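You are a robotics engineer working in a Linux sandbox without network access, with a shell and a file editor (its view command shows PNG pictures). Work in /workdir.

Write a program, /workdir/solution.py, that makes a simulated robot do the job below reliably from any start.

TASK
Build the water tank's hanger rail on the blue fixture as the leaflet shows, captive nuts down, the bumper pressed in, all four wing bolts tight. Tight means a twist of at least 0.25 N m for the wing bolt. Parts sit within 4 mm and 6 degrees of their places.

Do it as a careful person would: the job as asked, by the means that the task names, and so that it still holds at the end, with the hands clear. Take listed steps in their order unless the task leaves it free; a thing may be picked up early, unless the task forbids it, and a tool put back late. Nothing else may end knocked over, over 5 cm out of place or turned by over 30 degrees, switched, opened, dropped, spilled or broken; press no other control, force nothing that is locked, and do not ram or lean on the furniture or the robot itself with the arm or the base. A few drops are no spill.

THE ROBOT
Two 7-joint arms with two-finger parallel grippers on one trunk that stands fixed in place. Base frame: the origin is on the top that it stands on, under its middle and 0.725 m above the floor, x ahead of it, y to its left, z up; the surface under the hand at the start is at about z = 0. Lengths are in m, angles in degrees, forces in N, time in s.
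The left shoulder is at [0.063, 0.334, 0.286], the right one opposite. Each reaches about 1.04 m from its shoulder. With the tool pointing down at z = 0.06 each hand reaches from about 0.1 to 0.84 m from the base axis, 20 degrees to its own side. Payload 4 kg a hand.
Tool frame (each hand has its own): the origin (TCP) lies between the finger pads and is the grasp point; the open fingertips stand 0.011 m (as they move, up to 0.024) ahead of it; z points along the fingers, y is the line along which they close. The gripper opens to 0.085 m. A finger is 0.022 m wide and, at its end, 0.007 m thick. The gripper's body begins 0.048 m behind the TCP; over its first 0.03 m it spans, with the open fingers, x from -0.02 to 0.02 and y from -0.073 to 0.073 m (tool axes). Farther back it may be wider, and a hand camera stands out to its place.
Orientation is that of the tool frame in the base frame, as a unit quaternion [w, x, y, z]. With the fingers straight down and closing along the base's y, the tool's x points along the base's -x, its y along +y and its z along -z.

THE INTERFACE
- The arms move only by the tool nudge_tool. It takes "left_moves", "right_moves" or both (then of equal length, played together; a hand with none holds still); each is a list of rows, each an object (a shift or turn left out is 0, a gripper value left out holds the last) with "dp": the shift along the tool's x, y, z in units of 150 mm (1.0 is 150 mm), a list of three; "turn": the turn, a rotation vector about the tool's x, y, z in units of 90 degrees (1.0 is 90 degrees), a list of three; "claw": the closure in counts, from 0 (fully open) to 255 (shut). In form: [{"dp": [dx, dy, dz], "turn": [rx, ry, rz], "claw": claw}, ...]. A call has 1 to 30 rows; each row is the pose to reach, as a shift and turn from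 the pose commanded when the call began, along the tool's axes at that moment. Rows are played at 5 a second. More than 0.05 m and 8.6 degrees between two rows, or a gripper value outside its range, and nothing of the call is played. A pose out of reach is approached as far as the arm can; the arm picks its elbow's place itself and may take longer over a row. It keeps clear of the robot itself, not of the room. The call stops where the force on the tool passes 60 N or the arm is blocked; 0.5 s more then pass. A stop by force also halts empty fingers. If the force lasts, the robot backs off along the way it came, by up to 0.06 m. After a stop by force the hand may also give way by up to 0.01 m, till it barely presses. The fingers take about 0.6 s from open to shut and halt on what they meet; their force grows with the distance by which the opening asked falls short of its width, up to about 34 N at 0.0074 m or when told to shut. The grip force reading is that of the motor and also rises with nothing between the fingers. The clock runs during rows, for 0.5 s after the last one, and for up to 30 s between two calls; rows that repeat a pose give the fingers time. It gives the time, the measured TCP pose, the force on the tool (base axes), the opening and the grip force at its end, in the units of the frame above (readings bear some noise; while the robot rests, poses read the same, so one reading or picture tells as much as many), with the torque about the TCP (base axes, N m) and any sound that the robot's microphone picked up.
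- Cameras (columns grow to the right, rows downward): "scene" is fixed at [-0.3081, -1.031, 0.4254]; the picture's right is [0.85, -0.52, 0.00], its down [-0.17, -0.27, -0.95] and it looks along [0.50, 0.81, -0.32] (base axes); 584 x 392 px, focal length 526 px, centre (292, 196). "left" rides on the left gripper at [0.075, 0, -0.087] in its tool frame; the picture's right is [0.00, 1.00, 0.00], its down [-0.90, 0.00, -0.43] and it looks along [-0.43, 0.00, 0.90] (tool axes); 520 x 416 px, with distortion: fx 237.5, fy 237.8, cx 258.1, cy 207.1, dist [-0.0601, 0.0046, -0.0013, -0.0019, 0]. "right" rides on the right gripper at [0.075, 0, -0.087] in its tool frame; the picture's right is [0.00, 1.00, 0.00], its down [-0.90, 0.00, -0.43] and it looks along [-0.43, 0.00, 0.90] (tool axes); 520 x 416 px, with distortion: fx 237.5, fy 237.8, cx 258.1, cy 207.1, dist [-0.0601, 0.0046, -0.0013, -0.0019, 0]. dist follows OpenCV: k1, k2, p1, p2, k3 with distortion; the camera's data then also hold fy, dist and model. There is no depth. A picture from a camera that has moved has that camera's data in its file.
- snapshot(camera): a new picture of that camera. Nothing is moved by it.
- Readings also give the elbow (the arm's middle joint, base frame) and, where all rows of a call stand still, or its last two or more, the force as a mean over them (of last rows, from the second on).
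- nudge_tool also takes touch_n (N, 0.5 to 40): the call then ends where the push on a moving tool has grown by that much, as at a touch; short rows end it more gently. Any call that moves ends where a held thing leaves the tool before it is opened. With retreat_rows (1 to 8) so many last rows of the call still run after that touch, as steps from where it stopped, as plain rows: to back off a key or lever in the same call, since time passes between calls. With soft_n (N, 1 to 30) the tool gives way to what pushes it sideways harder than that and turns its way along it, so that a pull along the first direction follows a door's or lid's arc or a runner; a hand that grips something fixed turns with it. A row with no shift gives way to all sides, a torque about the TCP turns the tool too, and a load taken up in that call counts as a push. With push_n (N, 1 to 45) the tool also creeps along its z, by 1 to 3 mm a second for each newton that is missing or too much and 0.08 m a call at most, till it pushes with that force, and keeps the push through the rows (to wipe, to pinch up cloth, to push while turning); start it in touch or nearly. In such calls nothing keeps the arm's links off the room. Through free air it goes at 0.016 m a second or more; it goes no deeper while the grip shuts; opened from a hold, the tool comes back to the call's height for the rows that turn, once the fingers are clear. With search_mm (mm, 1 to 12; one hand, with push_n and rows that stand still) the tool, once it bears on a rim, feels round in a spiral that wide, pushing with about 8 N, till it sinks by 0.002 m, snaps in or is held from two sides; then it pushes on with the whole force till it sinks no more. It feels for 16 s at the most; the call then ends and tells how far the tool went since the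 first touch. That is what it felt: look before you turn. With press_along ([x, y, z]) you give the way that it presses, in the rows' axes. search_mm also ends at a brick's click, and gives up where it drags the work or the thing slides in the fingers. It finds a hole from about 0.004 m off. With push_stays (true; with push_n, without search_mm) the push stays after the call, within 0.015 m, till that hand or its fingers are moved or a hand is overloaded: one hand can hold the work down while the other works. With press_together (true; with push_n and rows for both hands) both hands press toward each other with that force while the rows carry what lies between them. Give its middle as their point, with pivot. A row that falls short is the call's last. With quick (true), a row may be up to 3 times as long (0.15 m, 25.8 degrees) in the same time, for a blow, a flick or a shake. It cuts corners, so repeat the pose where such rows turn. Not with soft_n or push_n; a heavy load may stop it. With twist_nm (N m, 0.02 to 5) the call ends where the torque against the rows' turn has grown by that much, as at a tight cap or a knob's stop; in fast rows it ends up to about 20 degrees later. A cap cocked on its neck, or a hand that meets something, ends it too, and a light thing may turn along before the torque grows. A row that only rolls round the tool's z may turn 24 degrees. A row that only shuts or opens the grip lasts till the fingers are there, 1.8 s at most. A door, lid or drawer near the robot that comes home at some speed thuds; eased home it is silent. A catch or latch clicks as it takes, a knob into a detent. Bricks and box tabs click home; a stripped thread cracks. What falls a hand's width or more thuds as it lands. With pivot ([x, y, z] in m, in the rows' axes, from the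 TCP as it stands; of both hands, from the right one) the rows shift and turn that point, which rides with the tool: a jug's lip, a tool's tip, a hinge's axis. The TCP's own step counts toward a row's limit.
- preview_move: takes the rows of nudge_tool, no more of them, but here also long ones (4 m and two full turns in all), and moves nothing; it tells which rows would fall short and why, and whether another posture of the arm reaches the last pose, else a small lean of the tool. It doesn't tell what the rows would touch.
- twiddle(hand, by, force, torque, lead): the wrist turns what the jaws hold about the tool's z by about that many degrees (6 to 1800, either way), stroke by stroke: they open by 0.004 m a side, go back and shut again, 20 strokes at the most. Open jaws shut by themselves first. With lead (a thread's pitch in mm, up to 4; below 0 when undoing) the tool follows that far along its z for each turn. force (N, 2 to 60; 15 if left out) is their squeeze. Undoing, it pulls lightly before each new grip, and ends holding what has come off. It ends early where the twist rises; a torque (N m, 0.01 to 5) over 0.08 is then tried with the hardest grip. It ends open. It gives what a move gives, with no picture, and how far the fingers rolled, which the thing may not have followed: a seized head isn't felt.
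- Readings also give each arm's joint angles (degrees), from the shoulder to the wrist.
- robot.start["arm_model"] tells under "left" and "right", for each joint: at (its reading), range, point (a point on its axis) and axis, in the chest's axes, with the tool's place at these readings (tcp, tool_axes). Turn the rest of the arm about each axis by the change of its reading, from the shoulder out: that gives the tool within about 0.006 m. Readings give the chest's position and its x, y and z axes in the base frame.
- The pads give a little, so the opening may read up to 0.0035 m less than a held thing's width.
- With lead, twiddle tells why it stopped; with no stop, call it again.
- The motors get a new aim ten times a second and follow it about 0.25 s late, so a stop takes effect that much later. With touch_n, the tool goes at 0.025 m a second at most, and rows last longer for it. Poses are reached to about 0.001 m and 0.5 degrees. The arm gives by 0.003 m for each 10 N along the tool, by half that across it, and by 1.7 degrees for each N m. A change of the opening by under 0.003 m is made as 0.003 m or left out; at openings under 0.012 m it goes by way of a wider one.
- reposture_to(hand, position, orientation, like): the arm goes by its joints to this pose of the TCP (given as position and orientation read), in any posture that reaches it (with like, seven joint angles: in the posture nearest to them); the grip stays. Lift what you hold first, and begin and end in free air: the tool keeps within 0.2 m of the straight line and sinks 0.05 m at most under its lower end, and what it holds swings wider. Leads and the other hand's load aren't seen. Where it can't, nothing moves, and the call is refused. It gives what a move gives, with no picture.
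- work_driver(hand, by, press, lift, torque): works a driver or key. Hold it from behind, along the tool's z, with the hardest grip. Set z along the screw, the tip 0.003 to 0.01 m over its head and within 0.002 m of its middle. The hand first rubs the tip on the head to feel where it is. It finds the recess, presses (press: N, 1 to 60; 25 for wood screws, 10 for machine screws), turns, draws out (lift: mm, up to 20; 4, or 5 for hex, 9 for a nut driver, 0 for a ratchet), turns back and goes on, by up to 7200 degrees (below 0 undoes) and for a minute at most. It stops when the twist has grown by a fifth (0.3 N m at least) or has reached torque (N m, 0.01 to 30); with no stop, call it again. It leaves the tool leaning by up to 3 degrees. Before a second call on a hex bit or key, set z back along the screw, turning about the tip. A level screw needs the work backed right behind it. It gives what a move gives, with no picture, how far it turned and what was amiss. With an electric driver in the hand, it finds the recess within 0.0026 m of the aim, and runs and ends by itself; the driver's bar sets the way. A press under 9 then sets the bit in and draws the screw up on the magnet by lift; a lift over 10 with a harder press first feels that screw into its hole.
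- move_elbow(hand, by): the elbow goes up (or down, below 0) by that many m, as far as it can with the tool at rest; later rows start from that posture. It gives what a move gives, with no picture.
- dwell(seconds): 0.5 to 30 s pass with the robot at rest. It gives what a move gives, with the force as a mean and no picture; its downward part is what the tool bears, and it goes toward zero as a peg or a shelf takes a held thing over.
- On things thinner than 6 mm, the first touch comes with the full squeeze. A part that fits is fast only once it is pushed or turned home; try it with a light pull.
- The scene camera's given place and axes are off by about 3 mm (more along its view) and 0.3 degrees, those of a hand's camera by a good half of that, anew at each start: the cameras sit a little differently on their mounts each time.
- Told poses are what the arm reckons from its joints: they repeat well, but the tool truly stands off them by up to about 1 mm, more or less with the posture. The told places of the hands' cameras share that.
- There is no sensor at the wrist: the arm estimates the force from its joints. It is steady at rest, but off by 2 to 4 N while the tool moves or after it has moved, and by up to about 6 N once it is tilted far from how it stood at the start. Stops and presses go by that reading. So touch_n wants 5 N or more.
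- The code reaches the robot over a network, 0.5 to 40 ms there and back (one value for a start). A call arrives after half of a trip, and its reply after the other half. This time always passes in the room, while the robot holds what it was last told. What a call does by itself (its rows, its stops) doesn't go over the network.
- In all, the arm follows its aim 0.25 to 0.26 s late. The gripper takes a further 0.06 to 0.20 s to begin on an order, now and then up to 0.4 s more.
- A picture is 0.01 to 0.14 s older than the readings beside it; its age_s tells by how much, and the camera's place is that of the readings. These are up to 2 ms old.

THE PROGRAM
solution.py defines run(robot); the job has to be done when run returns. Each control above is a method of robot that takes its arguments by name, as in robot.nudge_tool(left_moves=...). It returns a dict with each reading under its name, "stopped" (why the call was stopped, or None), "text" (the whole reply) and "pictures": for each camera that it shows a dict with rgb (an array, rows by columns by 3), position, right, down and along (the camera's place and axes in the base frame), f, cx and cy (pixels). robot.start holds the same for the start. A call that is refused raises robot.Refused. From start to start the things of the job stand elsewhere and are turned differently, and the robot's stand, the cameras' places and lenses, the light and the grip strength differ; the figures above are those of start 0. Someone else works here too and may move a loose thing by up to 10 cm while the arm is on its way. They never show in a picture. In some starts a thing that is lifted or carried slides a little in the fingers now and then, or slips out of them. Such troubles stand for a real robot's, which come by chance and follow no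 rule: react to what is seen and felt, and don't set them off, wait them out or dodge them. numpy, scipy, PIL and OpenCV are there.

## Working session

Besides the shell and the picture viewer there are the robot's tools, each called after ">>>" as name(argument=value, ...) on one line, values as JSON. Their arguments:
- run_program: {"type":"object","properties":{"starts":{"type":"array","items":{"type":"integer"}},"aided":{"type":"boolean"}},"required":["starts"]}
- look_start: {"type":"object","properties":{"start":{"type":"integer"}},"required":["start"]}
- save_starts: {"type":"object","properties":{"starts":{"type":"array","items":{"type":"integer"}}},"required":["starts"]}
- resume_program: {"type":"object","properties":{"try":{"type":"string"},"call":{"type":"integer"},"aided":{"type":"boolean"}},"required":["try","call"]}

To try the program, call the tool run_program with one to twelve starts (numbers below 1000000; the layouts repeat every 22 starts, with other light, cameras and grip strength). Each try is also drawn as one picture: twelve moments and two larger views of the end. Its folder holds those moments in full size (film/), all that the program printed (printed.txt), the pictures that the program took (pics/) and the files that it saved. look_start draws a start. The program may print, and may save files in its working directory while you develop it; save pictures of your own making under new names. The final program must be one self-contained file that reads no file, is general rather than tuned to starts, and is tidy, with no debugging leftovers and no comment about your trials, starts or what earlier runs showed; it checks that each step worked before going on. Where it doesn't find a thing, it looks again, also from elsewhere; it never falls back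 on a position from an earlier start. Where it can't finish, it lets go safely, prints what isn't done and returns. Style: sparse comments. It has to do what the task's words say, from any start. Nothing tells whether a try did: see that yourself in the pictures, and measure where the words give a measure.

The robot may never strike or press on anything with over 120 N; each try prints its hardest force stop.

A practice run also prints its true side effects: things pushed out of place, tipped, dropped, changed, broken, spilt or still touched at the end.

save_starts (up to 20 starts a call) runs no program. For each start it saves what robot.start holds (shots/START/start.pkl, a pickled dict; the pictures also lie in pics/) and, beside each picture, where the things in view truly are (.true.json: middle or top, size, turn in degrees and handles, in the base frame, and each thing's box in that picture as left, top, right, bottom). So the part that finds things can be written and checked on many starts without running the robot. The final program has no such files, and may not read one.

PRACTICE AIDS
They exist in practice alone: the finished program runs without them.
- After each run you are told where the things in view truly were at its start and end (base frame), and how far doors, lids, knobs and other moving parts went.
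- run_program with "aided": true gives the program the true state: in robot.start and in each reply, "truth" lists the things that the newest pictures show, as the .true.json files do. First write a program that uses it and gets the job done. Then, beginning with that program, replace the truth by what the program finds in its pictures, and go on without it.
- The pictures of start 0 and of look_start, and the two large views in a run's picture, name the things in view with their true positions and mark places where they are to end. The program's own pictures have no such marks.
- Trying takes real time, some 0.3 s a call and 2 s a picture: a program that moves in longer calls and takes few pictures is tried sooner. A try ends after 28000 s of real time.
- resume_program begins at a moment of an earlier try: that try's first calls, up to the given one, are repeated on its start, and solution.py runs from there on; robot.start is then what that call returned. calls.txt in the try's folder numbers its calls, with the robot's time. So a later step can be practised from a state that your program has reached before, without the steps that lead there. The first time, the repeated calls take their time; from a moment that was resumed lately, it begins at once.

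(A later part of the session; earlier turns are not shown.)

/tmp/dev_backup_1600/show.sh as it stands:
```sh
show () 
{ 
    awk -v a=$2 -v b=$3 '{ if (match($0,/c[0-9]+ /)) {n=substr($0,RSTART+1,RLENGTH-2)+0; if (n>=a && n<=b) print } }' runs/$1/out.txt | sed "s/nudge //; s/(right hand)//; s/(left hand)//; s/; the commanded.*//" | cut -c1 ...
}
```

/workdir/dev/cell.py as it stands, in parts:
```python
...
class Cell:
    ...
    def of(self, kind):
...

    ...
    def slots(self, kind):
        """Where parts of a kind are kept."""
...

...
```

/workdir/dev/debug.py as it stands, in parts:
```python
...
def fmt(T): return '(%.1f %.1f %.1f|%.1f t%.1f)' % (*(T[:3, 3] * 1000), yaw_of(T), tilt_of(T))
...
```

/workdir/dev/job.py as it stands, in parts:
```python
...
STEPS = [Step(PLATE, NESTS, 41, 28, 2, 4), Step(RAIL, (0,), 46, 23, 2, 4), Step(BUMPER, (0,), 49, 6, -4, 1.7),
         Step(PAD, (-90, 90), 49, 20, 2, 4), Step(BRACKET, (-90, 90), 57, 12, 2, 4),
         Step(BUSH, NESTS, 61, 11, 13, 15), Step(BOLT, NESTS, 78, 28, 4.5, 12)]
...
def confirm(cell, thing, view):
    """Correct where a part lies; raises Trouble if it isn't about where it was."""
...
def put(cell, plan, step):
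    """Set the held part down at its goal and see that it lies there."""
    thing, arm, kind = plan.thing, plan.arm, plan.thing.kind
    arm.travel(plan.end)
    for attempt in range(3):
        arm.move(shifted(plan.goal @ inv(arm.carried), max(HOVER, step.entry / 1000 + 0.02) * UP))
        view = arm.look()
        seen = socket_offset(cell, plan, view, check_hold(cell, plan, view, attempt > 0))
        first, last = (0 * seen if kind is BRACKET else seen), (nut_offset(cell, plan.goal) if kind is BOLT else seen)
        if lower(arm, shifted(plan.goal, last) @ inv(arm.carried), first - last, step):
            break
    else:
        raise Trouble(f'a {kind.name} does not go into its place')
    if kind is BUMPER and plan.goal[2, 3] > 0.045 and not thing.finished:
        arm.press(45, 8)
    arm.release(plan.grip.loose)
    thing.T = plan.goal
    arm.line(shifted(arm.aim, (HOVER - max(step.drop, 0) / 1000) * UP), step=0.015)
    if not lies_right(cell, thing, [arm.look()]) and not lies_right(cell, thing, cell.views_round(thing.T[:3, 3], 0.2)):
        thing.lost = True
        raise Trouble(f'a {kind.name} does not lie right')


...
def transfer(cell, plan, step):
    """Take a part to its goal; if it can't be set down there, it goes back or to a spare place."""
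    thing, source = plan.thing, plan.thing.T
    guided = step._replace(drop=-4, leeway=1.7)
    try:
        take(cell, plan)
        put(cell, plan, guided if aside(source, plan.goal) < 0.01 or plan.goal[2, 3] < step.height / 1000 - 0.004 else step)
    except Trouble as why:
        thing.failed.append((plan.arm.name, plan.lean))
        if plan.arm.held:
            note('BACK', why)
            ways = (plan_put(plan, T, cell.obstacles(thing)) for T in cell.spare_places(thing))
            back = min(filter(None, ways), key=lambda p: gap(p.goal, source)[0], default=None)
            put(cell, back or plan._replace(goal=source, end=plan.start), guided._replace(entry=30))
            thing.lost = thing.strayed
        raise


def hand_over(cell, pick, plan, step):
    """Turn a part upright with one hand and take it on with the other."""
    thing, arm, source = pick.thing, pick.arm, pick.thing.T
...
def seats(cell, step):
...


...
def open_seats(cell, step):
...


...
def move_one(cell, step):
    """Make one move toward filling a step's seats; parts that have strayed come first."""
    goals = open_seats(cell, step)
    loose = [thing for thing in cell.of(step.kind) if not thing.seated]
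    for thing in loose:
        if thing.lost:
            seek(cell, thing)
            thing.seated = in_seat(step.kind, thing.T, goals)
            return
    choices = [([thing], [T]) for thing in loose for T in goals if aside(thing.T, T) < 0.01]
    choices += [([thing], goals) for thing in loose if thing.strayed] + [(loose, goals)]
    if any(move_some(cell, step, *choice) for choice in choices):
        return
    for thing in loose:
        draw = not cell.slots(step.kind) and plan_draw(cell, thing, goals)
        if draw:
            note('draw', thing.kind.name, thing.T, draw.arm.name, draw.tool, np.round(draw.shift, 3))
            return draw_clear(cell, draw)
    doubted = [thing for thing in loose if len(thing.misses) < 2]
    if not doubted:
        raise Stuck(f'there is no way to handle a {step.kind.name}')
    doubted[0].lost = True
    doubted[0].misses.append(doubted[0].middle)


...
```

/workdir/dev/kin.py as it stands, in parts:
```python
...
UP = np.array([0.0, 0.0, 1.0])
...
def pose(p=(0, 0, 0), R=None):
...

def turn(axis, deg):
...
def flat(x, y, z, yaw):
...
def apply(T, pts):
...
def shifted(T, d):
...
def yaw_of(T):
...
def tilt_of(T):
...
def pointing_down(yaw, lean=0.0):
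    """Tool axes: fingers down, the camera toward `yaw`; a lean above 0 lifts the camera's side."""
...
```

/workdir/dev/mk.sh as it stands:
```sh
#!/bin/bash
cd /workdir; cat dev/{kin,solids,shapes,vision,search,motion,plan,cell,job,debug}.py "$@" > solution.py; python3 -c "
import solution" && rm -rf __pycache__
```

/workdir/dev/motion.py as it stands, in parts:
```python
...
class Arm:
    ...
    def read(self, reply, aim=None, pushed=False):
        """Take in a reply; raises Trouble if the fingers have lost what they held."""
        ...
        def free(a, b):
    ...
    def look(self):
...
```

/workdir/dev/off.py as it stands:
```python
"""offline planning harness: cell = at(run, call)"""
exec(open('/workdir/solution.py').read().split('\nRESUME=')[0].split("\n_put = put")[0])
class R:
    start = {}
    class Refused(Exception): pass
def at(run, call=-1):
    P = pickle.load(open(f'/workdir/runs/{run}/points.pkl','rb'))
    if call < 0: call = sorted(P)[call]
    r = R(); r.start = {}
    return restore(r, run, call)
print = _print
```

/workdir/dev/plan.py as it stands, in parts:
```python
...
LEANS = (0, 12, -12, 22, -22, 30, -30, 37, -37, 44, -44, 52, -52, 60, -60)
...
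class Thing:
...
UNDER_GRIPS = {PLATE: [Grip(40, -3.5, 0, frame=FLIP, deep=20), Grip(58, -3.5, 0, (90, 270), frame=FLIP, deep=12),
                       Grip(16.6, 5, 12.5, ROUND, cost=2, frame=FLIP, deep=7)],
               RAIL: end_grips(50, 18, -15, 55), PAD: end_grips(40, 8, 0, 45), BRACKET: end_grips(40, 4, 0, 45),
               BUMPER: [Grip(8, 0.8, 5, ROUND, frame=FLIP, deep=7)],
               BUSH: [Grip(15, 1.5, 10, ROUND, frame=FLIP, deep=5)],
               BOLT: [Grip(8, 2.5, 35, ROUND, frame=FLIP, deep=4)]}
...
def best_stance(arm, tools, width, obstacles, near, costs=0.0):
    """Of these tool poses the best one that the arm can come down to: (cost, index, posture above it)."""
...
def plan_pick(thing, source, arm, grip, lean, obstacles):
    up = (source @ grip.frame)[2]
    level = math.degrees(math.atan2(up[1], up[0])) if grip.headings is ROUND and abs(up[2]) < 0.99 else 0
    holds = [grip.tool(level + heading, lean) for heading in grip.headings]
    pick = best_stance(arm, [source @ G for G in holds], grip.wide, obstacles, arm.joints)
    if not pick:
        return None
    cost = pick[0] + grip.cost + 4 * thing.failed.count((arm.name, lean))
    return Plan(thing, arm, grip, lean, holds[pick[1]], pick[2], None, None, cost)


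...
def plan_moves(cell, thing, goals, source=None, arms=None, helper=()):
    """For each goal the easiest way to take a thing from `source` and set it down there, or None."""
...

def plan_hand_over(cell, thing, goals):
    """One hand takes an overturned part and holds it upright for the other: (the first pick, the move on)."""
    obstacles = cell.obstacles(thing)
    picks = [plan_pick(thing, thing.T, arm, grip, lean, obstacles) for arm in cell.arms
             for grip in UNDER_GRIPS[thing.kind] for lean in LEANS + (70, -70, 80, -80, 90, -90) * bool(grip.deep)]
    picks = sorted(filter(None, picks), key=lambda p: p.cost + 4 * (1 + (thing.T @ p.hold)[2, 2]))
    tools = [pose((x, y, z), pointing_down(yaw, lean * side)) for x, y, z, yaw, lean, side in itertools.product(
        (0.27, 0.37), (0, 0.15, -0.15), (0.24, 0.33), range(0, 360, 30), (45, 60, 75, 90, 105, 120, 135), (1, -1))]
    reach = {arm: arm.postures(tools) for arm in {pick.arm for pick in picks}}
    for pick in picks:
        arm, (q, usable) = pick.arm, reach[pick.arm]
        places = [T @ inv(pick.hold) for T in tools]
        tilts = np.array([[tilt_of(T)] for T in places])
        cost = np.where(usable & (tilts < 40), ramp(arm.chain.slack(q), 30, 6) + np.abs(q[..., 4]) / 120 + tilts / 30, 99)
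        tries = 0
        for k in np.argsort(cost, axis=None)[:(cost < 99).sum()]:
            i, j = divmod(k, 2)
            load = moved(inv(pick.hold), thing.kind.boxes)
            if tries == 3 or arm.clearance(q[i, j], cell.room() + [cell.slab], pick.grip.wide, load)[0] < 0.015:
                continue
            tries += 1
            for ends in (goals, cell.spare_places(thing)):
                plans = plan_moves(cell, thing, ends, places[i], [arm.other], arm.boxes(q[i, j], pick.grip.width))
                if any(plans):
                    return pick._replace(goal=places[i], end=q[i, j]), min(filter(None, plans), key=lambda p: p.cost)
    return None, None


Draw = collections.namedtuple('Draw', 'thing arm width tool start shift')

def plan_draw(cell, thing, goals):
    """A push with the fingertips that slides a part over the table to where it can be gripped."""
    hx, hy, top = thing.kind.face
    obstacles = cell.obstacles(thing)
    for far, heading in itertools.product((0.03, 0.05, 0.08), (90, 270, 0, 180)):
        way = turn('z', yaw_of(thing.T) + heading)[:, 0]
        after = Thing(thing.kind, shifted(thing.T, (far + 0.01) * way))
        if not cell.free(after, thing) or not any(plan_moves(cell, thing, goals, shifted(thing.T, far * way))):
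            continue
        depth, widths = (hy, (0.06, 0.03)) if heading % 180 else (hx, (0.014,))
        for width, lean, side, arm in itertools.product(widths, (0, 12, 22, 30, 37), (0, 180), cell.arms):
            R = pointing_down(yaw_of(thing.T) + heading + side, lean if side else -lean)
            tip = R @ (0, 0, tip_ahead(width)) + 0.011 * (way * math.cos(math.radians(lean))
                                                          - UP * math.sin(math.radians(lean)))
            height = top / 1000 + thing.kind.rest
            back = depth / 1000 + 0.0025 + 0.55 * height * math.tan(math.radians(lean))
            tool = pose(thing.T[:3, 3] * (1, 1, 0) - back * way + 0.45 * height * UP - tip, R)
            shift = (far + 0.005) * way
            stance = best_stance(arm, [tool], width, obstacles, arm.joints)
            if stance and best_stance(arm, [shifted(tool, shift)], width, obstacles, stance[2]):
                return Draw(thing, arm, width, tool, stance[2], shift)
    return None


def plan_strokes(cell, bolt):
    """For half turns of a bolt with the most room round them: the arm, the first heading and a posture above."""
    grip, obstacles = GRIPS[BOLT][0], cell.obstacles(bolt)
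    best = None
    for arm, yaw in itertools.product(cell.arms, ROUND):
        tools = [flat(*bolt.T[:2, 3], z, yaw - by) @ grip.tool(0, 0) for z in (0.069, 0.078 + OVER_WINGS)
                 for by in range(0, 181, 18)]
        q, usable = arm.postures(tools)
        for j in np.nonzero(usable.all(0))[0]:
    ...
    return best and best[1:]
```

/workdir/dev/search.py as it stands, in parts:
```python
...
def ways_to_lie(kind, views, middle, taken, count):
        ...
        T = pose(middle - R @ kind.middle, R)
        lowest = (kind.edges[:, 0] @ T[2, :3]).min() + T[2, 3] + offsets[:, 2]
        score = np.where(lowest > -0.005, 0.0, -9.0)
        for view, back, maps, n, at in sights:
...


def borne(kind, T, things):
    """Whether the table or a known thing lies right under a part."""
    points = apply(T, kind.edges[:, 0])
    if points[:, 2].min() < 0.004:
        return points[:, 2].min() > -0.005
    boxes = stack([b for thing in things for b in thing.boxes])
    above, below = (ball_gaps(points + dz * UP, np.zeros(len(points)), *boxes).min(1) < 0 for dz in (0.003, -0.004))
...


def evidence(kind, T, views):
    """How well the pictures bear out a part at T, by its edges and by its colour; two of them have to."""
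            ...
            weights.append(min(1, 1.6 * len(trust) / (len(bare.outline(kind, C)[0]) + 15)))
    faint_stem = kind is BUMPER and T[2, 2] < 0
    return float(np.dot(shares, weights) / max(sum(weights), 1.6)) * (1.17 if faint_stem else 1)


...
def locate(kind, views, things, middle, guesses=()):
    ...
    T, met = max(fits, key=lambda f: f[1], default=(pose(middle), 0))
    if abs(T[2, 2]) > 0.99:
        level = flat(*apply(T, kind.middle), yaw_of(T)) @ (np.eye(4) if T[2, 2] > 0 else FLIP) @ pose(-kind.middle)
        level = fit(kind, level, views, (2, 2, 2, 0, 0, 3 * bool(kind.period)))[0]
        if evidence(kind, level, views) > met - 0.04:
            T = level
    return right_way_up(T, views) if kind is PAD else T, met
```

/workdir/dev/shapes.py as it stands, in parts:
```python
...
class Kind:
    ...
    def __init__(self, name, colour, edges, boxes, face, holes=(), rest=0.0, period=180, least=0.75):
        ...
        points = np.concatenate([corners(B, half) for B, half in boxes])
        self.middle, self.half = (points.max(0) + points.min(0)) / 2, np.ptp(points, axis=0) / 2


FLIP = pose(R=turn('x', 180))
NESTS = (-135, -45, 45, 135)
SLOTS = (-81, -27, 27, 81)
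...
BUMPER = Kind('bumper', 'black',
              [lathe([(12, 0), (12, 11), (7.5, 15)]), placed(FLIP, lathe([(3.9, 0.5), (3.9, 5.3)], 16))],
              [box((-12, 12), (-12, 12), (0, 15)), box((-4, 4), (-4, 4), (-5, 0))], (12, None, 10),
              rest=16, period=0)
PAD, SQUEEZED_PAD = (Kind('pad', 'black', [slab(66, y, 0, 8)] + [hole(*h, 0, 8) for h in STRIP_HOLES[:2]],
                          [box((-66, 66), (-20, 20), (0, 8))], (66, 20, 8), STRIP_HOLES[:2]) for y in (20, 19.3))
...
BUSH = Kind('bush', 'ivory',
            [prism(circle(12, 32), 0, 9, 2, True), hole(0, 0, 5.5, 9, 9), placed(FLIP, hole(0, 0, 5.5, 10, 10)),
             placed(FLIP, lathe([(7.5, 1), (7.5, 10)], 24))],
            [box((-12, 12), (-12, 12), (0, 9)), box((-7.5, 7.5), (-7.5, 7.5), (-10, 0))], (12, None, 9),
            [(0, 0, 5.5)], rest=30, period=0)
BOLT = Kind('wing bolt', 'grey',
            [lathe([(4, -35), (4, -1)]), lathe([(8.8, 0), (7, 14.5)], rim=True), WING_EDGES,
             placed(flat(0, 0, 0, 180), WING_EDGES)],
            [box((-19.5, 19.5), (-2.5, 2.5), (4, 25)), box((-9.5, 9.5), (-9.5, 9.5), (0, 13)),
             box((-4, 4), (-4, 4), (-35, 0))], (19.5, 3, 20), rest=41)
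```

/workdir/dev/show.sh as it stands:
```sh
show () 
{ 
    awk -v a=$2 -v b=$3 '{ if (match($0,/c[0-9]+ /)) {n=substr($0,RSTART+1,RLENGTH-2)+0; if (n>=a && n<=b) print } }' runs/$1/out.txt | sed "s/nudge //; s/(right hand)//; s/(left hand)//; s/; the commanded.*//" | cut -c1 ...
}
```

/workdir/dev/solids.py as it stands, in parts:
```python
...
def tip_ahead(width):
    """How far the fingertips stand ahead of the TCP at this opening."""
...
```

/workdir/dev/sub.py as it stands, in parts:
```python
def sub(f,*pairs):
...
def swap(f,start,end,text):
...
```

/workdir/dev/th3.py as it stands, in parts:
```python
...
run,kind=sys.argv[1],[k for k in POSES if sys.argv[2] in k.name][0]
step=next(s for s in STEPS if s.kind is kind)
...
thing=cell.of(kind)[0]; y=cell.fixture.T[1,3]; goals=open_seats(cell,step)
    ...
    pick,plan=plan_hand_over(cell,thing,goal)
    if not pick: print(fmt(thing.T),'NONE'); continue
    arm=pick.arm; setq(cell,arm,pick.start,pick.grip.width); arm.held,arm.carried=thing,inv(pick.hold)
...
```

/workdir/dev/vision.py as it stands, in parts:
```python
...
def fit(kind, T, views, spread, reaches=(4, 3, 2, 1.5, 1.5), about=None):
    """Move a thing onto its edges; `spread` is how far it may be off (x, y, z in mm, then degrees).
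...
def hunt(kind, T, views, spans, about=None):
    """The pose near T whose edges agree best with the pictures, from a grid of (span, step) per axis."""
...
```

View /tmp/a.png

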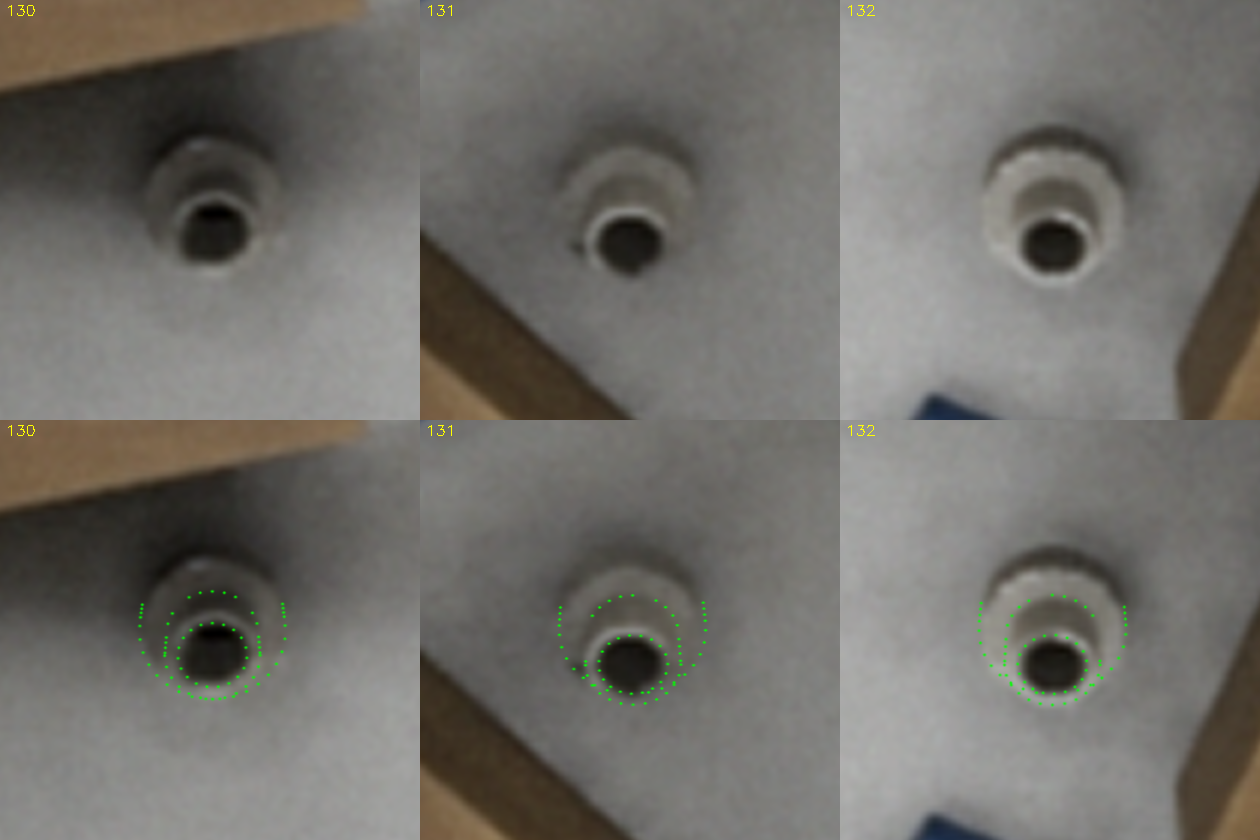

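```bash
cd /workdir; cat > /tmp/e.py <<'E'
exec(open('/workdir/dev/sub.py').read())
sub('search.py', ('''    if abs(T[2, 2]) > 0.99:
        level = flat(*apply(T, kind.middle), yaw_of(T)) @ (np.eye(4) if T[2, 2] > 0 else FLIP) @ pose(-kind.middle)
        level = fit(kind, level, views, (2, 2, 2, 0, 0, 3 * bool(kind.period)))[0]
        if evidence(kind, level, views) > met - 0.04:
            T = level
''', '''    if abs(T[2, 2]) > 0.96:
        level = flat(*apply(T, kind.middle), yaw_of(T)) @ (np.eye(4) if T[2, 2] > 0 else FLIP) @ pose(-kind.middle)
        raised = kind.lowest(level) > 0.004
        level = level if raised else shifted(level, -kind.lowest(level) * UP)
        level = fit(kind, level, views, (2, 2, 2 * raised, 0, 0, 3 * bool(kind.period)))[0]
        if evidence(kind, level, views) > met - 0.04:
            T, met = level, max(met, evidence(kind, level, views))
'''),
('''    faint_stem = kind is BUMPER and T[2, 2] < 0
    return float(np.dot(shares, weights) / max(sum(weights), 1.6)) * (1.17 if faint_stem else 1)''',
'''    faint = kind is BUMPER and T[2, 2] < 0 or kind is BUSH and T[2, 2] < -0.96 and kind.lowest(T) < 0.004
    return float(np.dot(shares, weights) / max(sum(weights), 1.6)) * (1.17 if faint else 1)'''),
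('''        lowest = (kind.edges[:, 0] @ T[2, :3]).min() + T[2, 3] + offsets[:, 2]
        score = np.where(lowest > -0.005, 0.0, -9.0)''', '''        score = np.where(kind.lowest(T) + offsets[:, 2] > -0.005, 0.0, -9.0)'''),
('''    points = apply(T, kind.edges[:, 0])
    if points[:, 2].min() < 0.004:
        return points[:, 2].min() > -0.005
    boxes''', '''    if kind.lowest(T) < 0.004:
        return kind.lowest(T) > -0.005
    points = apply(T, kind.edges[:, 0])
    boxes'''))
sub('shapes.py', ('''np.ptp(points, axis=0) / 2
''', '''np.ptp(points, axis=0) / 2

    def lowest(self, T):
        return (self.edges[:, 0] @ T[2, :3]).min() + T[2, 3]
'''))
sub('plan.py', ('''def plan_hand_over(cell, thing, goals):
    """One hand takes an overturned part and holds it upright for the other: (the first pick, the move on)."""
    obstacles = cell.obstacles(thing)
    picks = [plan_pick(thing, thing.T, arm, grip, lean, obstacles) for arm in cell.arms
             for grip in UNDER_GRIPS[thing.kind] for lean in LEANS + (70, -70, 80, -80, 90, -90) * bool(grip.deep)]
    picks = sorted(filter(None, picks), key=lambda p: p.cost + 4 * (1 + (thing.T @ p.hold)[2, 2]))
''', '''def under_picks(cell, thing, source):
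    """The ways to take a part that lies overturned at `source`."""
    obstacles = cell.obstacles(thing)
    picks = (plan_pick(thing, source, arm, grip, lean, obstacles) for arm in cell.arms
             for grip in UNDER_GRIPS[thing.kind] for lean in LEANS + (70, -70, 80, -80, 90, -90) * bool(grip.deep))
    return filter(None, picks if tilt_of(source) > 35 else ())


def plan_hand_over(cell, thing, goals):
    """One hand takes an overturned part and holds it upright for the other: (the first pick, the move on)."""
    picks = sorted(under_picks(cell, thing, thing.T), key=lambda p: p.cost + 4 * (1 + (thing.T @ p.hold)[2, 2]))
'''))
swap('plan.py', 'def plan_draw', 'def plan_strokes', '''def plan_draw(cell, thing, goals):
    """A push with the fingertips that slides a part over the table to where it can be gripped."""
    if thing.kind.lowest(thing.T) > 0.004:
        return None
    obstacles = cell.obstacles(thing)
    points = apply(thing.T, thing.kind.edges[:, 0]) - thing.middle
    height = thing.T[2, 3] + thing.kind.face[2] / 1000 if tilt_of(thing.T) < 5 else 0.008
    headings = (90, 270, 0, 180) + (45, 135, 225, 315) * bool(cell.slots(thing.kind))
    for far, heading in itertools.product((0.03, 0.05, 0.08, 0.12), headings):
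        way = turn('z', yaw_of(thing.T) + heading)[:, 0]
        there = shifted(thing.T, far * way)
        passed = [Thing(thing.kind, shifted(thing.T, by * way)) for by in np.arange(far + 0.01, 0.02, -0.02)]
        if not (cell.free(passed[0], thing) and all(cell.free(step, thing, -0.001) for step in passed)
                and (any(plan_moves(cell, thing, goals, there)) or any(under_picks(cell, thing, there)))):
            continue
        widths = (0.06, 0.03) if np.ptp(points @ np.cross(UP, way)) > 0.1 else (0.014, 0)
        for width, lean, side, arm in itertools.product(widths, (0, 12, 22, 30, 37, 50), (0, 180), cell.arms):
            R = pointing_down(yaw_of(thing.T) + heading + side, lean if side else -lean)
            tip = R @ (0, 0, tip_ahead(width)) + 0.011 * (way * math.cos(math.radians(lean))
                                                          - UP * math.sin(math.radians(lean)))
            back = 0.0025 + 0.55 * height * math.tan(math.radians(lean)) - (points @ way).min()
            tool = pose(thing.middle * (1, 1, 0) - back * way + 0.45 * height * UP - tip, R)
            shift = (far + 0.005) * way
            stance = best_stance(arm, [tool], width, obstacles, arm.joints)
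            if stance and best_stance(arm, [shifted(tool, shift)], width, obstacles, stance[2]):
                return Draw(thing, arm, width, tool, stance[2], shift)
    return None


''')
sub('job.py', ('''        draw = not cell.slots(step.kind) and plan_draw(cell, thing, goals)''', '''        draw = plan_draw(cell, thing, goals)'''),
('''    view = arm.look()
    thing.T = hunt(thing.kind, thing.T, [view], [(12, 2), (12, 2), (0, 0), (0, 0), (0, 0), (24, 3)])
    confirm(cell, thing, view)
''', '''    thing.lost = thing.strayed
    if not thing.lost:
        view = arm.look()
        thing.T = hunt(thing.kind, thing.T, [view], [(12, 2), (12, 2), (0, 0), (0, 0), (0, 0), (24, 3)])
        confirm(cell, thing, view)
'''))
E
python3 /tmp/e.py; dev/mk.sh; cat > /tmp/t1.py <<'E'
exec(open('/workdir/dev/off.py').read())
cell = at('043_start116', 110)
b = [t for t in cell.of(BOLT) if not t.seated][0]
t0=time.time(); d = plan_draw(cell, b, seats(cell, STEPS[-1])); print(d and (d.arm.name, d.width, fmt(d.tool), d.shift), time.time()-t0)
E
python3 /tmp/t1.py
python3 - <<'E'
s=open('/workdir/dev/th3.py').read()
s=s.replace("    if not pick: print(fmt(thing.T),'NONE'); continue","""    if not pick:
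        d=plan_draw(cell,thing,goal); print(fmt(thing.T),'NONE' if not d else ('draw',d.arm.name,fmt(d.tool),d.shift.round(3)),'%.0fs'%(time.time()-t0)); continue""")
open('/workdir/dev/th3.py','w').write(s)
E
(timeout 500 python3 dev/th3.py 040_start113 bush 10 > /tmp/o1 2>&1 &  timeout 500 python3 dev/th3.py 040_start114 bolt 10 > /tmp/o2 2>&1; wait); cat /tmp/o1 /tmp/o2
```

```text
('left', 0, '(324.0 62.4 28.2|61.0 t180.0)', array([0.02663373, 0.04812114, 0.        ])) 0.8821074962615967
(254.0 193.6 9.0|51.9 t180.0) hand -37 15 routes 5 2 goal z 61 3s
(361.4 -261.0 11.0|-162.1 t75.0) direct -12
(89.4 28.2 9.0|-166.3 t180.0) NONE 9s
(234.2 -492.2 11.0|145.1 t75.0) direct -12
(149.2 -384.4 9.0|-89.9 t180.0) hand -37 15 routes 4 2 goal z 61 2s
(255.5 -507.4 11.0|-135.5 t75.0) hand 90 15 routes 3 2 goal z 61 1s
(344.1 -89.8 9.0|-29.8 t180.0) hand -37 15 routes 4 2 goal z 61 2s
(93.5 -160.7 11.0|165.4 t75.0) direct -52
(101.2 -66.0 9.0|-53.1 t180.0) hand -37 15 routes 4 2 goal z 61 2s
(281.6 -386.3 11.0|-57.6 t75.0) hand 90 15 routes 3 2 goal z 61 1s
(361.4 138.2 8.5|-160.1 t85.0) hand 90 8 routes 4 2 goal z 78 1s
(89.4 427.4 8.5|-168.3 t85.0) NONE 4s
(344.1 309.4 8.5|-27.8 t85.0) hand -90 8 routes 3 2 goal z 78 1s
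(93.5 238.5 8.5|163.3 t85.0) NONE 6s
(101.2 333.2 8.5|-51.0 t85.0) NONE 6s
(281.6 13.0 8.5|-59.7 t85.0) hand 90 8 routes 4 2 goal z 78 1s
(347.6 -44.6 8.5|-69.1 t85.0) hand 90 8 routes 4 2 goal z 78 1s
(372.8 530.8 8.5|167.9 t85.0) hand 90 8 routes 4 2 goal z 78 1s
(324.8 496.4 8.5|103.5 t85.0) hand 90 8 routes 4 2 goal z 78 1s
(407.6 -79.1 8.5|171.6 t85.0) hand 90 8 routes 4 2 goal z 78 1s
```

>>> run_program(starts=[117,118,119,120], aided=true)

```text
start 117: the program ran to its end; ended at 1788 s after 821 calls; force stops 0; side effects: none; picture: runs/044_start117/film.png
truly, at the start (base frame, m): welded anchor plate middle [0.076, 0.577, 0.021], turned -90.0 degrees; welded anchor plate middle [0.076, 0.487, 0.021], turned -90.0 degrees; welded anchor plate middle [0.156, 0.577, 0.021], turned -90.0 degrees; welded anchor plate middle [0.156, 0.487, 0.021], turned -90.0 degrees; channel rail middle [0.359, 0.235, 0.009], turned -89.0 degrees; rubber pad middle [0.347, 0.557, 0.004], turned -92.0 degrees; strap bracket middle [0.307, -0.054, 0.017], turned -77.0 degrees; rubber pad middle [0.43, 0.454, 0.004], turned -92.0 degrees; strap bracket middle [0.403, -0.095, 0.017], turned -101.0 degrees; flanged bush middle [0.141, -0.041, 0.03], turned -101.0 degrees; flanged bush middle [0.13, -0.094, 0.03], turned -101.0 degrees; flanged bush middle [0.119, -0.147, 0.03], turned -101.0 degrees; flanged bush middle [0.109, -0.2, 0.03], turned -101.0 degrees; wing bolt middle [0.201, -0.053, 0.036], turned -101.0 degrees; wing bolt middle [0.191, -0.106, 0.036], turned -101.0 degrees; wing bolt middle [0.18, -0.159, 0.036], turned -101.0 degrees
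truly, at the end (base frame, m): channel rail middle [0.21, 0.215, 0.04], turned -90.0 degrees; rubber pad middle [0.209, 0.124, 0.053], turned 90.0 degrees; strap bracket middle [0.209, 0.125, 0.074], turned -90.0 degrees; rubber pad middle [0.211, 0.305, 0.053], turned -90.0 degrees; strap bracket middle [0.21, 0.305, 0.074], turned 90.0 degrees; flanged bush middle [0.211, 0.26, 0.06], turned -78.0 degrees; flanged bush middle [0.21, 0.35, 0.06], turned -166.0 degrees; flanged bush middle [0.21, 0.08, 0.06], turned -96.0 degrees; flanged bush middle [0.21, 0.169, 0.06], turned -129.0 degrees; wing bolt middle [0.211, 0.259, 0.064], turned -157.0 degrees; wing bolt middle [0.21, 0.35, 0.064], turned 115.0 degrees; wing bolt middle [0.21, 0.079, 0.064], turned -156.0 degrees; wing bolt middle [0.21, 0.169, 0.064], turned 166.0 degrees; rubber bumper middle [0.21, 0.215, 0.054], turned -77.0 degrees; parts board middle [0.116, 0.532, 0.012], turned -90.0 degrees; parts board middle [0.283, -0.248, 0.008], turned -62.0 degrees
The hanger rail is built and its bolts are tight.

start 118: the program ran to its end; ended at 1645 s after 805 calls; force stops 0; side effects: none; picture: runs/044_start118/film.png
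truly, at the start (base frame, m): welded anchor plate middle [0.165, 0.221, 0.021], turned -90.0 degrees; welded anchor plate middle [0.166, 0.131, 0.021], turned -90.0 degrees; welded anchor plate middle [0.245, 0.221, 0.021], turned -90.0 degrees; welded anchor plate middle [0.246, 0.131, 0.021], turned -90.0 degrees; channel rail middle [0.335, -0.22, 0.009], turned -80.0 degrees; rubber pad middle [0.336, 0.046, 0.004], turned -101.0 degrees; strap bracket middle [0.262, -0.54, 0.017], turned -97.0 degrees; rubber pad middle [0.432, 0.073, 0.004], turned -83.0 degrees; strap bracket middle [0.379, -0.503, 0.017], turned -94.0 degrees; flanged bush middle [0.123, -0.445, 0.03], turned -112.0 degrees; flanged bush middle [0.103, -0.495, 0.03], turned -112.0 degrees; flanged bush middle [0.083, -0.545, 0.03], turned -112.0 degrees; flanged bush middle [0.063, -0.595, 0.03], turned -112.0 degrees; wing bolt middle [0.181, -0.468, 0.036], turned -112.0 degrees; wing bolt middle [0.161, -0.518, 0.036], turned -112.0 degrees; wing bolt middle [0.14, -0.568, 0.036], turned -112.0 degrees
truly, at the end (base frame, m): channel rail middle [0.21, -0.185, 0.04], turned -90.0 degrees; rubber pad middle [0.21, -0.275, 0.053], turned -90.0 degrees; strap bracket middle [0.21, -0.275, 0.074], turned -91.0 degrees; rubber pad middle [0.21, -0.095, 0.053], turned -90.0 degrees; strap bracket middle [0.21, -0.095, 0.074], turned -90.0 degrees; flanged bush middle [0.21, -0.32, 0.06], turned -99.0 degrees; flanged bush middle [0.21, -0.23, 0.06], turned -45.0 degrees; flanged bush middle [0.209, -0.14, 0.06], turned -7.0 degrees; wing bolt middle [0.21, -0.32, 0.064], turned -165.0 degrees; wing bolt middle [0.21, -0.23, 0.064], turned 3.0 degrees; wing bolt middle [0.21, -0.14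, 0.064], turned -46.0 degrees; wing bolt middle [0.21, -0.05, 0.064], turned -118.0 degrees; rubber bumper middle [0.21, -0.185, 0.054], turned 33.0 degrees; parts board middle [0.121, -0.531, 0.015], turned -112.0 degrees; carton of tank straps middle [0.565, 0.225, 0.05], turned -92.0 degrees; parts board middle [0.206, 0.176, 0.012], turned -90.0 degrees
The hanger rail is built and its bolts are tight.

start 119: the program ran to its end; ended at 941 s after 337 calls; force stops 0; side effects: none; picture: runs/044_start119/film.png
truly, at the start (base frame, m): welded anchor plate middle [0.074, 0.611, 0.021], turned -123.0 degrees; welded anchor plate middle [0.025, 0.536, 0.021], turned -123.0 degrees; channel rail middle [0.305, 0.191, 0.009], turned -88.0 degrees; rubber pad middle [0.295, 0.571, 0.004], turned -70.0 degrees; strap bracket middle [0.309, -0.099, 0.017], turned -70.0 degrees; rubber pad middle [0.416, 0.517, 0.004], turned -111.0 degrees; strap bracket middle [0.416, -0.109, 0.017], turned -79.0 degrees; flanged bush middle [0.121, -0.061, 0.03], turned -80.0 degrees; flanged bush middle [0.131, -0.114, 0.03], turned -80.0 degrees; flanged bush middle [0.141, -0.167, 0.03], turned -80.0 degrees; flanged bush middle [0.15, -0.22, 0.03], turned -80.0 degrees; wing bolt middle [0.182, -0.05, 0.036], turned -80.0 degrees; wing bolt middle [0.192, -0.103, 0.036], turned -80.0 degrees; wing bolt middle [0.202, -0.156, 0.036], turned -80.0 degrees; wing bolt middle [0.211, -0.209, 0.036], turned -80.0 degrees; rubber bumper middle [0.341, -0.25, 0.021], turned -101.0 degrees
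truly, at the end (base frame, m): welded anchor plate middle [0.21, 0.08, 0.037], turned 90.0 degrees; welded anchor plate middle [0.21, 0.17, 0.037], turned 90.0 degrees; channel rail middle [0.21, 0.215, 0.04], turned -90.0 degrees; rubber pad middle [0.21, 0.305, 0.053], turned 90.0 degrees; strap bracket middle [0.309, -0.099, 0.017], turned -70.0 degrees; rubber pad middle [0.084, 0.127, 0.004], turned -95.0 degrees; strap bracket middle [0.416, -0.109, 0.017], turned -79.0 degrees; flanged bush middle [0.121, -0.061, 0.03], turned -80.0 degrees; flanged bush middle [0.131, -0.114, 0.03], turned -80.0 degrees; flanged bush middle [0.141, -0.167, 0.03], turned -80.0 degrees; flanged bush middle [0.15, -0.22, 0.03], turned -80.0 degrees; wing bolt middle [0.182, -0.05, 0.036], turned -80.0 degrees; wing bolt middle [0.192, -0.103, 0.036], turned -80.0 degrees; wing bolt middle [0.202, -0.156, 0.036], turned -80.0 degrees; wing bolt middle [0.211, -0.209, 0.036], turned -80.0 degrees; rubber bumper middle [0.21, 0.215, 0.054], turned -101.0 degrees
Stopped: there is no way to handle a pad

start 120: the program ran to its end; ended at 1994 s after 920 calls; force stops 0; side effects: none; picture: runs/044_start120/film.png
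truly, at the start (base frame, m): welded anchor plate middle [0.172, 0.234, 0.021], turned -112.0 degrees; welded anchor plate middle [0.139, 0.15, 0.021], turned -112.0 degrees; welded anchor plate middle [0.247, 0.204, 0.021], turned -112.0 degrees; welded anchor plate middle [0.214, 0.12, 0.021], turned -112.0 degrees; channel rail middle [0.341, -0.182, 0.009], turned -82.0 degrees; rubber pad middle [0.331, 0.154, 0.004], turned -94.0 degrees; strap bracket middle [0.268, -0.543, 0.017], turned -91.0 degrees; rubber pad middle [0.413, 0.148, 0.004], turned -79.0 degrees; strap bracket middle [0.37, -0.442, 0.017], turned -71.0 degrees; flanged bush middle [0.083, -0.415, 0.03], turned -105.0 degrees; flanged bush middle [0.068, -0.467, 0.03], turned -105.0 degrees; flanged bush middle [0.054, -0.519, 0.03], turned -105.0 degrees; flanged bush middle [0.04, -0.571, 0.03], turned -105.0 degrees; wing bolt middle [0.142, -0.431, 0.036], turned -105.0 degrees; wing bolt middle [0.128, -0.483, 0.036], turned -105.0 degrees; wing bolt middle [0.114, -0.535, 0.036], turned -105.0 degrees
truly, at the end (base frame, m): channel rail middle [0.21, -0.185, 0.04], turned -90.0 degrees; rubber pad middle [0.21, -0.275, 0.053], turned 90.0 degrees; strap bracket middle [0.21, -0.276, 0.074], turned -90.0 degrees; rubber pad middle [0.21, -0.094, 0.053], turned -90.0 degrees; strap bracket middle [0.211, -0.095, 0.074], turned 90.0 degrees; flanged bush middle [0.209, -0.32, 0.06], turned -105.0 degrees; flanged bush middle [0.21, -0.14, 0.06], turned -75.0 degrees; flanged bush middle [0.21, -0.23, 0.06], turned -47.0 degrees; flanged bush middle [0.21, -0.049, 0.06], turned -108.0 degrees; wing bolt middle [0.209, -0.319, 0.064], turned -68.0 degrees; wing bolt middle [0.21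, -0.23, 0.064], turned -65.0 degrees; wing bolt middle [0.21, -0.049, 0.064], turned -85.0 degrees; wing bolt middle [0.21, -0.139, 0.064], turned -80.0 degrees; rubber bumper middle [0.21, -0.185, 0.054], turned -19.0 degrees; parts board middle [0.089, -0.5, 0.015], turned -106.0 degrees; parts board middle [0.291, -0.671, 0.008], turned -64.0 degrees
The hanger rail is built and its bolts are tight.
```

```bash
cd /workdir; cat dev/ev.sh; dev/ev.sh 044 | cut -c1-190; grep "^\*" runs/044_start119/out.txt | tail -42 | cut -c1-160
```

```text
#!/bin/bash
for d in /workdir/runs/$1*; do echo "== $(basename $d)"; grep "^\*\|^Stop\|Error\|REFUSED\|heard: [^s]" $d/out.txt | grep -v "refit\|checkpoint\|twist\|short\|suspect\|SLIPPED\|slipped from" | awk '/\] plan/{if(show>0){print;show--};next}{print;show=1}' | sed 's/truth-est//; s/ cost.*//; s/^\* //' | cut -c1-${2:-140}; done
== 044_start117
  c182 reposture_to REFUSED it found no way there; nothing moved
  c182 reposture_to REFUSED it found no way there; nothing moved
[c193 p37] plan pad left lean -12 grip 40 from (349.8 557.5 0.0|87.4 t0.0) to (210.3 124.7 49.0|-90.0 t0.0)
[c273 p52] square right 0 -0.0250
[c284 p53] square right 0 -0.0250
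[c294 p54] plan bush left lean -12 grip 24 from (108.7 -199.7 30.0|78.8 t0.0) to (210.3 169.7 61.0|45.0 t0.0)
[c484 p86] wings (210.0 169.1 76.4|15.0 t0.1) 0.6835
[c569 p88] wings (210.2 259.5 77.9|44.8 t0.3) 0.7719
[c655 p90] wings (210.3 80.2 77.8|59.9 t0.1) 0.7419
[c734 p92] wings (209.3 351.0 76.9|-31.3 t0.3) 0.6695
== 044_start118
[c107 p22] TROUBLE no free way for the right arm
[c107 p22] plan plate right lean -12 grip 40 from (245.5 222.4 25.0|90.3 t0.0) to (210.1 -49.7 41.0|90.1 t0.0)
[c108 p22] TROUBLE no free way for the right arm
[c108 p22] plan plate left lean -12 grip 40 from (245.5 222.4 25.0|90.3 t0.0) to (210.1 -49.7 41.0|90.1 t0.0)
[c273 p52] square left 0 0.0250
[c283 p53] square left 0 -0.0250
[c293 p54] plan bush right lean -30 grip 24 from (122.7 -444.2 30.0|68.1 t0.0) to (210.6 -319.7 61.0|90.1 t0.0)
[c468 p86] wings (210.0 -139.5 77.6|165.1 t0.4) 0.6370
[c554 p88] wings (210.4 -229.5 78.3|-149.6 t0.3) 0.7039
[c639 p90] wings (210.6 -49.8 78.0|105.4 t0.1) 0.7440
[c722 p92] wings (210.0 -319.3 77.1|44.7 t0.3) 0.7286
== 044_start119
[c213 p41] light 1.3772135 1.7275012
[c213 p41] light 1.3022069 1.4891772
[c213 p41] light 3.7664201 3.0627189
[c213 p41] light 1.4480615 1.3709348
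[c213 p41] light 3.7926025 4.5747695
[c213 p41] light 4.3408613 4.692921
[c213 p41] light 3.022428 3.6810756
[c213 p41] light 4.4421215 4.4136243
[c213 p41] light 5.561062 4.8307
[c213 p41] light 2.7096732 4.012289
[c226 p44] light 1.3861378 2.6433425
[c226 p44] found pad (117.2 125.0 8.0|85.6 t180.0) met 0.99 views 3 [1.8 -0.0 8.0 y-4 t175]
[c228 p44] draw pad (117.2 125.0 8.0|85.6 t180.0) right (150.6 122.4 22.8|175.6 t180.0) [-0.035  0.003  0.   ]
[c255 p48] light 1.4646596 2.610828
[c255 p48] light 1.2800682 1.3789966
[c255 p48] light 1.3517251 1.5264221
[c255 p48] light 3.0853095 2.7594328
[c255 p48] light 4.2730026 3.5937316
[c255 p48] light 4.077963 3.497756
[c255 p48] light 3.2060447 3.398573
[c255 p48] light 3.799144 3.5742228
[c255 p48] light 4.417823 4.4921904
[c255 p48] light 3.7118795 3.8464544
[c255 p48] light 1.4646596 2.610828
[c269 p51] light 1.3777047 2.6423235
[c269 p51] found pad (84.5 127.3 8.0|85.4 t180.0) met 0.99 views 3 [-0.5 -0.3 -0.0 y-0 t180]
[c286 p54] light 1.4923513 3.0131223
[c286 p54] light 1.3038837 1.4057124
[c286 p54] light 1.3604684 1.5513003
[c286 p54] light 3.1994421 2.7913446
[c286 p54] light 3.7643223 3.289908
[c286 p54] light 4.5123005 3.6440818
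[c286 p54] light 4.2921367 3.8490934
[c286 p54] light 3.5653017 3.5896704
[c286 p54] light 4.43335 4.5160594
[c286 p54] light 1.4923513 3.0131223
[c300 p57] light 1.386203 2.621997
[c300 p57] found pad (84.2 127.2 8.0|85.4 t180.0) met 0.99 views 3 [-0.2 -0.2 -0.0 y-0 t180]
[c317 p60] light 1.3584161 2.3583646
[c317 p60] light 1.1688608 1.295761
[c317 p60] light 1.161261 1.43645
[c317 p60] light 2.9965518 2.519967
[c317 p60] light 4.214002 3.3438017
[c317 p60] light 4.314803 4.284918
[c317 p60] light 3.3723335 3.1344028
[c317 p60] light 4.78677 4.191693
[c317 p60] light 4.1520586 4.2243757
[c317 p60] light 3.8942575 3.7308316
[c317 p60] light 1.3584161 2.3583646
[c331 p63] light 1.3171382 2.4381232
[c331 p63] found pad (84.2 127.2 8.0|85.4 t180.0) met 0.99 views 3 [-0.2 -0.2 0.0 y-0 t180]
[c333 p63] EXC Traceback (most recent call last):
Stopped: there is no way to handle a pad
== 044_start120
[c271 p51] SLID bracket 0.0058 0.4737
[c286 p55] square left 0 -0.0250
[c296 p56] square left 0 -0.0250
[c306 p57] plan bush right lean -37 grip 24 from (81.3 -414.3 30.0|74.8 t0.0) to (209.4 -319.7 61.0|75.0 t0.0)
[c444 p85] found wing bolt (127.9 -483.0 41.8|73.4 t0.0) met 0.76 views 3 [0.1 -0.0 -0.8 y-0 t0]
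[c444 p85] plan wing bolt right lean -30 grip 4 from (127.9 -483.0 41.8|73.4 t0.0) to (209.5 -229.7 78.0|150.0 t0.0)
[c504 p96] BACK a bush is not in its place
[c512 p97] searched 0.0024
[c515 p98] TROUBLE a bush is not in its place
[c537 p104] found bush (207.5 -139.2 61.7|-102.7 t0.0) met 0.89 views 3 [1.5 -0.8 -0.2 y28 t0]
[c547 p107] plan wing bolt right lean 0 grip 4 from (98.6 -586.9 41.0|89.8 t0.0) to (209.5 -139.7 78.0|135.0 t0.0)
[c584 p115] wings (210.0 -140.2 78.8|134.0 t0.1) 0.8262
[c670 p117] wings (209.5 -230.1 78.1|-38.0 t0.4) 0.7079
[c755 p119] wings (209.7 -320.2 77.5|134.1 t0.1) 0.6637
[c843 p121] wings (209.9 -50.4 78.1|134.7 t0.2) 0.7054
* [c255 p48] light 4.077963 3.497756
* [c255 p48] light 3.2060447 3.398573
* [c255 p48] light 3.799144 3.5742228
* [c255 p48] light 4.417823 4.4921904
* [c255 p48] light 3.7118795 3.8464544
* [c255 p48] light 1.4646596 2.610828
* [c255 p48] suspect pad (84.6 127.4 8.0|85.5 t180.0) met 0.99 views 3 truth-est[-0.6 -0.4 0.0 y-0 t180]
* [c269 p51] light 1.3777047 2.6423235
* [c269 p51] found pad (84.5 127.3 8.0|85.4 t180.0) met 0.99 views 3 truth-est[-0.5 -0.3 -0.0 y-0 t180]
* checkpoint 269
* checkpoint 271
* [c286 p54] light 1.4923513 3.0131223
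* [c286 p54] light 1.3038837 1.4057124
* [c286 p54] light 1.3604684 1.5513003
* [c286 p54] light 3.1994421 2.7913446
* [c286 p54] light 3.7643223 3.289908
* [c286 p54] light 4.5123005 3.6440818
* [c286 p54] light 4.2921367 3.8490934
* [c286 p54] light 3.5653017 3.5896704
* [c286 p54] light 4.43335 4.5160594
* [c286 p54] light 1.4923513 3.0131223
* [c286 p54] suspect pad (84.6 127.4 8.0|85.5 t180.0) met 0.99 views 3 truth-est[-0.6 -0.4 0.0 y-0 t180]
* [c300 p57] light 1.386203 2.621997
* [c300 p57] found pad (84.2 127.2 8.0|85.4 t180.0) met 0.99 views 3 truth-est[-0.2 -0.2 -0.0 y-0 t180]
* checkpoint 300
* checkpoint 302
* [c317 p60] light 1.3584161 2.3583646
* [c317 p60] light 1.1688608 1.295761
* [c317 p60] light 1.161261 1.43645
* [c317 p60] light 2.9965518 2.519967
* [c317 p60] light 4.214002 3.3438017
* [c317 p60] light 4.314803 4.284918
* [c317 p60] light 3.3723335 3.1344028
* [c317 p60] light 4.78677 4.191693
* [c317 p60] light 4.1520586 4.2243757
* [c317 p60] light 3.8942575 3.7308316
* [c317 p60] light 1.3584161 2.3583646
* [c317 p60] suspect pad (84.6 127.3 8.0|85.5 t180.0) met 0.99 views 3 truth-est[-0.6 -0.3 0.0 y-0 t180]
* [c331 p63] light 1.3171382 2.4381232
* [c331 p63] found pad (84.2 127.2 8.0|85.4 t180.0) met 0.99 views 3 truth-est[-0.2 -0.2 0.0 y-0 t180]
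* checkpoint 331
* [c333 p63] EXC Traceback (most recent call last):
```

```bash
cd /workdir; . dev/show.sh; show 044_start119 186 203 170; cat > /tmp/t1.py <<'E'
exec(open('/workdir/dev/off.py').read())
for c in (226, 269):
    cell = at('044_start119', c)
    b = [t for t in cell.of(PAD) if not t.seated][0]
    print(fmt(b.T))
    for p in under_picks(cell,b,b.T): print(p.arm.name,p.lean,p.grip.width,p.grip.along,fmt(b.T@p.hold), p.cost)
    print(plan_hand_over(cell,b,open_seats(cell,STEPS[3]))[0] is not None)
E
python3 /tmp/t1.py
```

```text
  c186 t429 l {'touch_n': 8} p[210.5, 298.9, 77.4] f[-1.0, -2.0, -1.0] m[0.35, -0.17, -0.04] w38.4 g39  
* [c186 p36] short 0.0019
  c187 t430 l  p[210.5, 298.9, 77.4] f[-1.0, -2.0, -1.0] m[0.35, -0.16, -0.04] w49.3 g0  
  c188 t431 l  p[210.0, 298.6, 120.2] f[-1.0, -0.0, -3.0] m[0.14, -0.05, -0.1] w49.3 g0  
* [c189 p37] refit pad (210.8 305.6 49.8|-89.8 t0.2) d(0.4 0.7 0.8|-0.0 -0.2 0.1) met 0.99 n142 truth-est[-0.8 -0.6 -0.8 y-0 t0]
* [c189 p37] plan pad left lean -22 grip 40 from (416.1 518.7 0.0|68.8 t0.0) to (210.7 125.0 49.0|90.1 t0.0) cost 2.6
  c190 t432 l  p[210.0, 298.5, 120.1] f[-1.0, -0.0, -3.0] m[0.14, -0.05, -0.1] w56.0 g0  
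  c191 t433 l  p[210.0, 298.6, 140.9] f[-1.0, 1.0, -2.0] m[-0.02, 0.01, -0.23] w56.0 g0  
  c192 t436 repos l  p[334.3, 345.4, 163.9] f[-1.0, -1.0, -1.0] m[0.0, -0.16, -0.07] w56.0 g0  
  c193 t438 repos l  p[414.5, 516.2, 147.6] f[-0.0, -1.0, -2.0] m[0.01, 0.04, -0.01] w56.0 g0  
  c194 t440 l  p[414.4, 515.1, 72.0] f[-1.0, -1.0, -1.0] m[0.12, -0.03, -0.01] w56.0 g0  
* [c195 p38] refit pad (416.9 518.1 0.0|68.8 t0.0) d(0.8 -0.6 0.0|0.0 0.0 -0.0) met 1.00 n142 truth-est[-0.9 -1.1 0.0 y0 t0]
  c196 t441 l  p[416.1, 515.0, 48.8] f[-1.0, -2.0, -1.0] m[0.17, -0.04, 0.02] w56.0 g0  
  c197 t442 l {'touch_n': 10} p[415.5, 515.6, 27.1] f[-0.0, -1.0, -1.0] m[0.21, -0.04, 0.1] w56.0 g0  
  c198 t444 l  p[415.9, 515.4, 27.4] f[-1.0, -1.0, -1.0] m[0.19, -0.08, 0.1] w38.4 g38  
  c199 t445 l  p[415.5, 515.4, 72.3] f[-1.0, -1.0, -2.0] m[0.17, -0.1, -0.05] w38.4 g38  
  c200 t447 l  p[415.9, 514.7, 146.8] f[-1.0, -1.0, -3.0] m[0.24, -0.09, 0.0] w38.4 g38  
  c201 t448 repos l  p[415.6, 514.4, 187.8] f[-1.0, 0.0, -2.0] m[-0.08, -0.19, -0.11] w38.4 g38  
  c202 t453 repos l  p[230.1, 129.2, 202.5] f[-0.0, -0.0, -2.0] m[-0.04, 0.0, -0.07] w0.0 g30 STOP stopped : the held thing left the tool stopped (left hand): the held th
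* [c202 p38] SLIPPED pad (230.1 129.2 202.5|-90.3 t158.1)
  c203 t454 l  p[230.0, 129.1, 202.6] f[-1.0, -0.0, -2.0] m[-0.04, -0.02, -0.02] w85.1 g0  
* [c203 p38] TROUBLE a pad slipped from the fingers
(117.2 125.0 8.0|85.6 t180.0)
right 12 0.04 0.045 (120.5 167.5 26.2|85.6 t168.0) 0.7043899464538584
right 22 0.04 0.045 (120.4 166.9 26.9|85.6 t158.0) 0.9505796260249879
right 30 0.04 0.045 (120.3 165.4 26.8|85.6 t150.0) 0.698808655485755
right -22 0.04 -0.045 (113.9 83.1 26.9|85.6 t158.0) 0.708462096257428
False
(84.5 127.3 8.0|85.4 t180.0)
right 22 0.04 0.045 (87.8 169.2 26.9|85.4 t158.0) 0.7179831378873749
right 30 0.04 0.045 (87.7 167.7 26.8|85.4 t150.0) 0.7194247625550939
False
```

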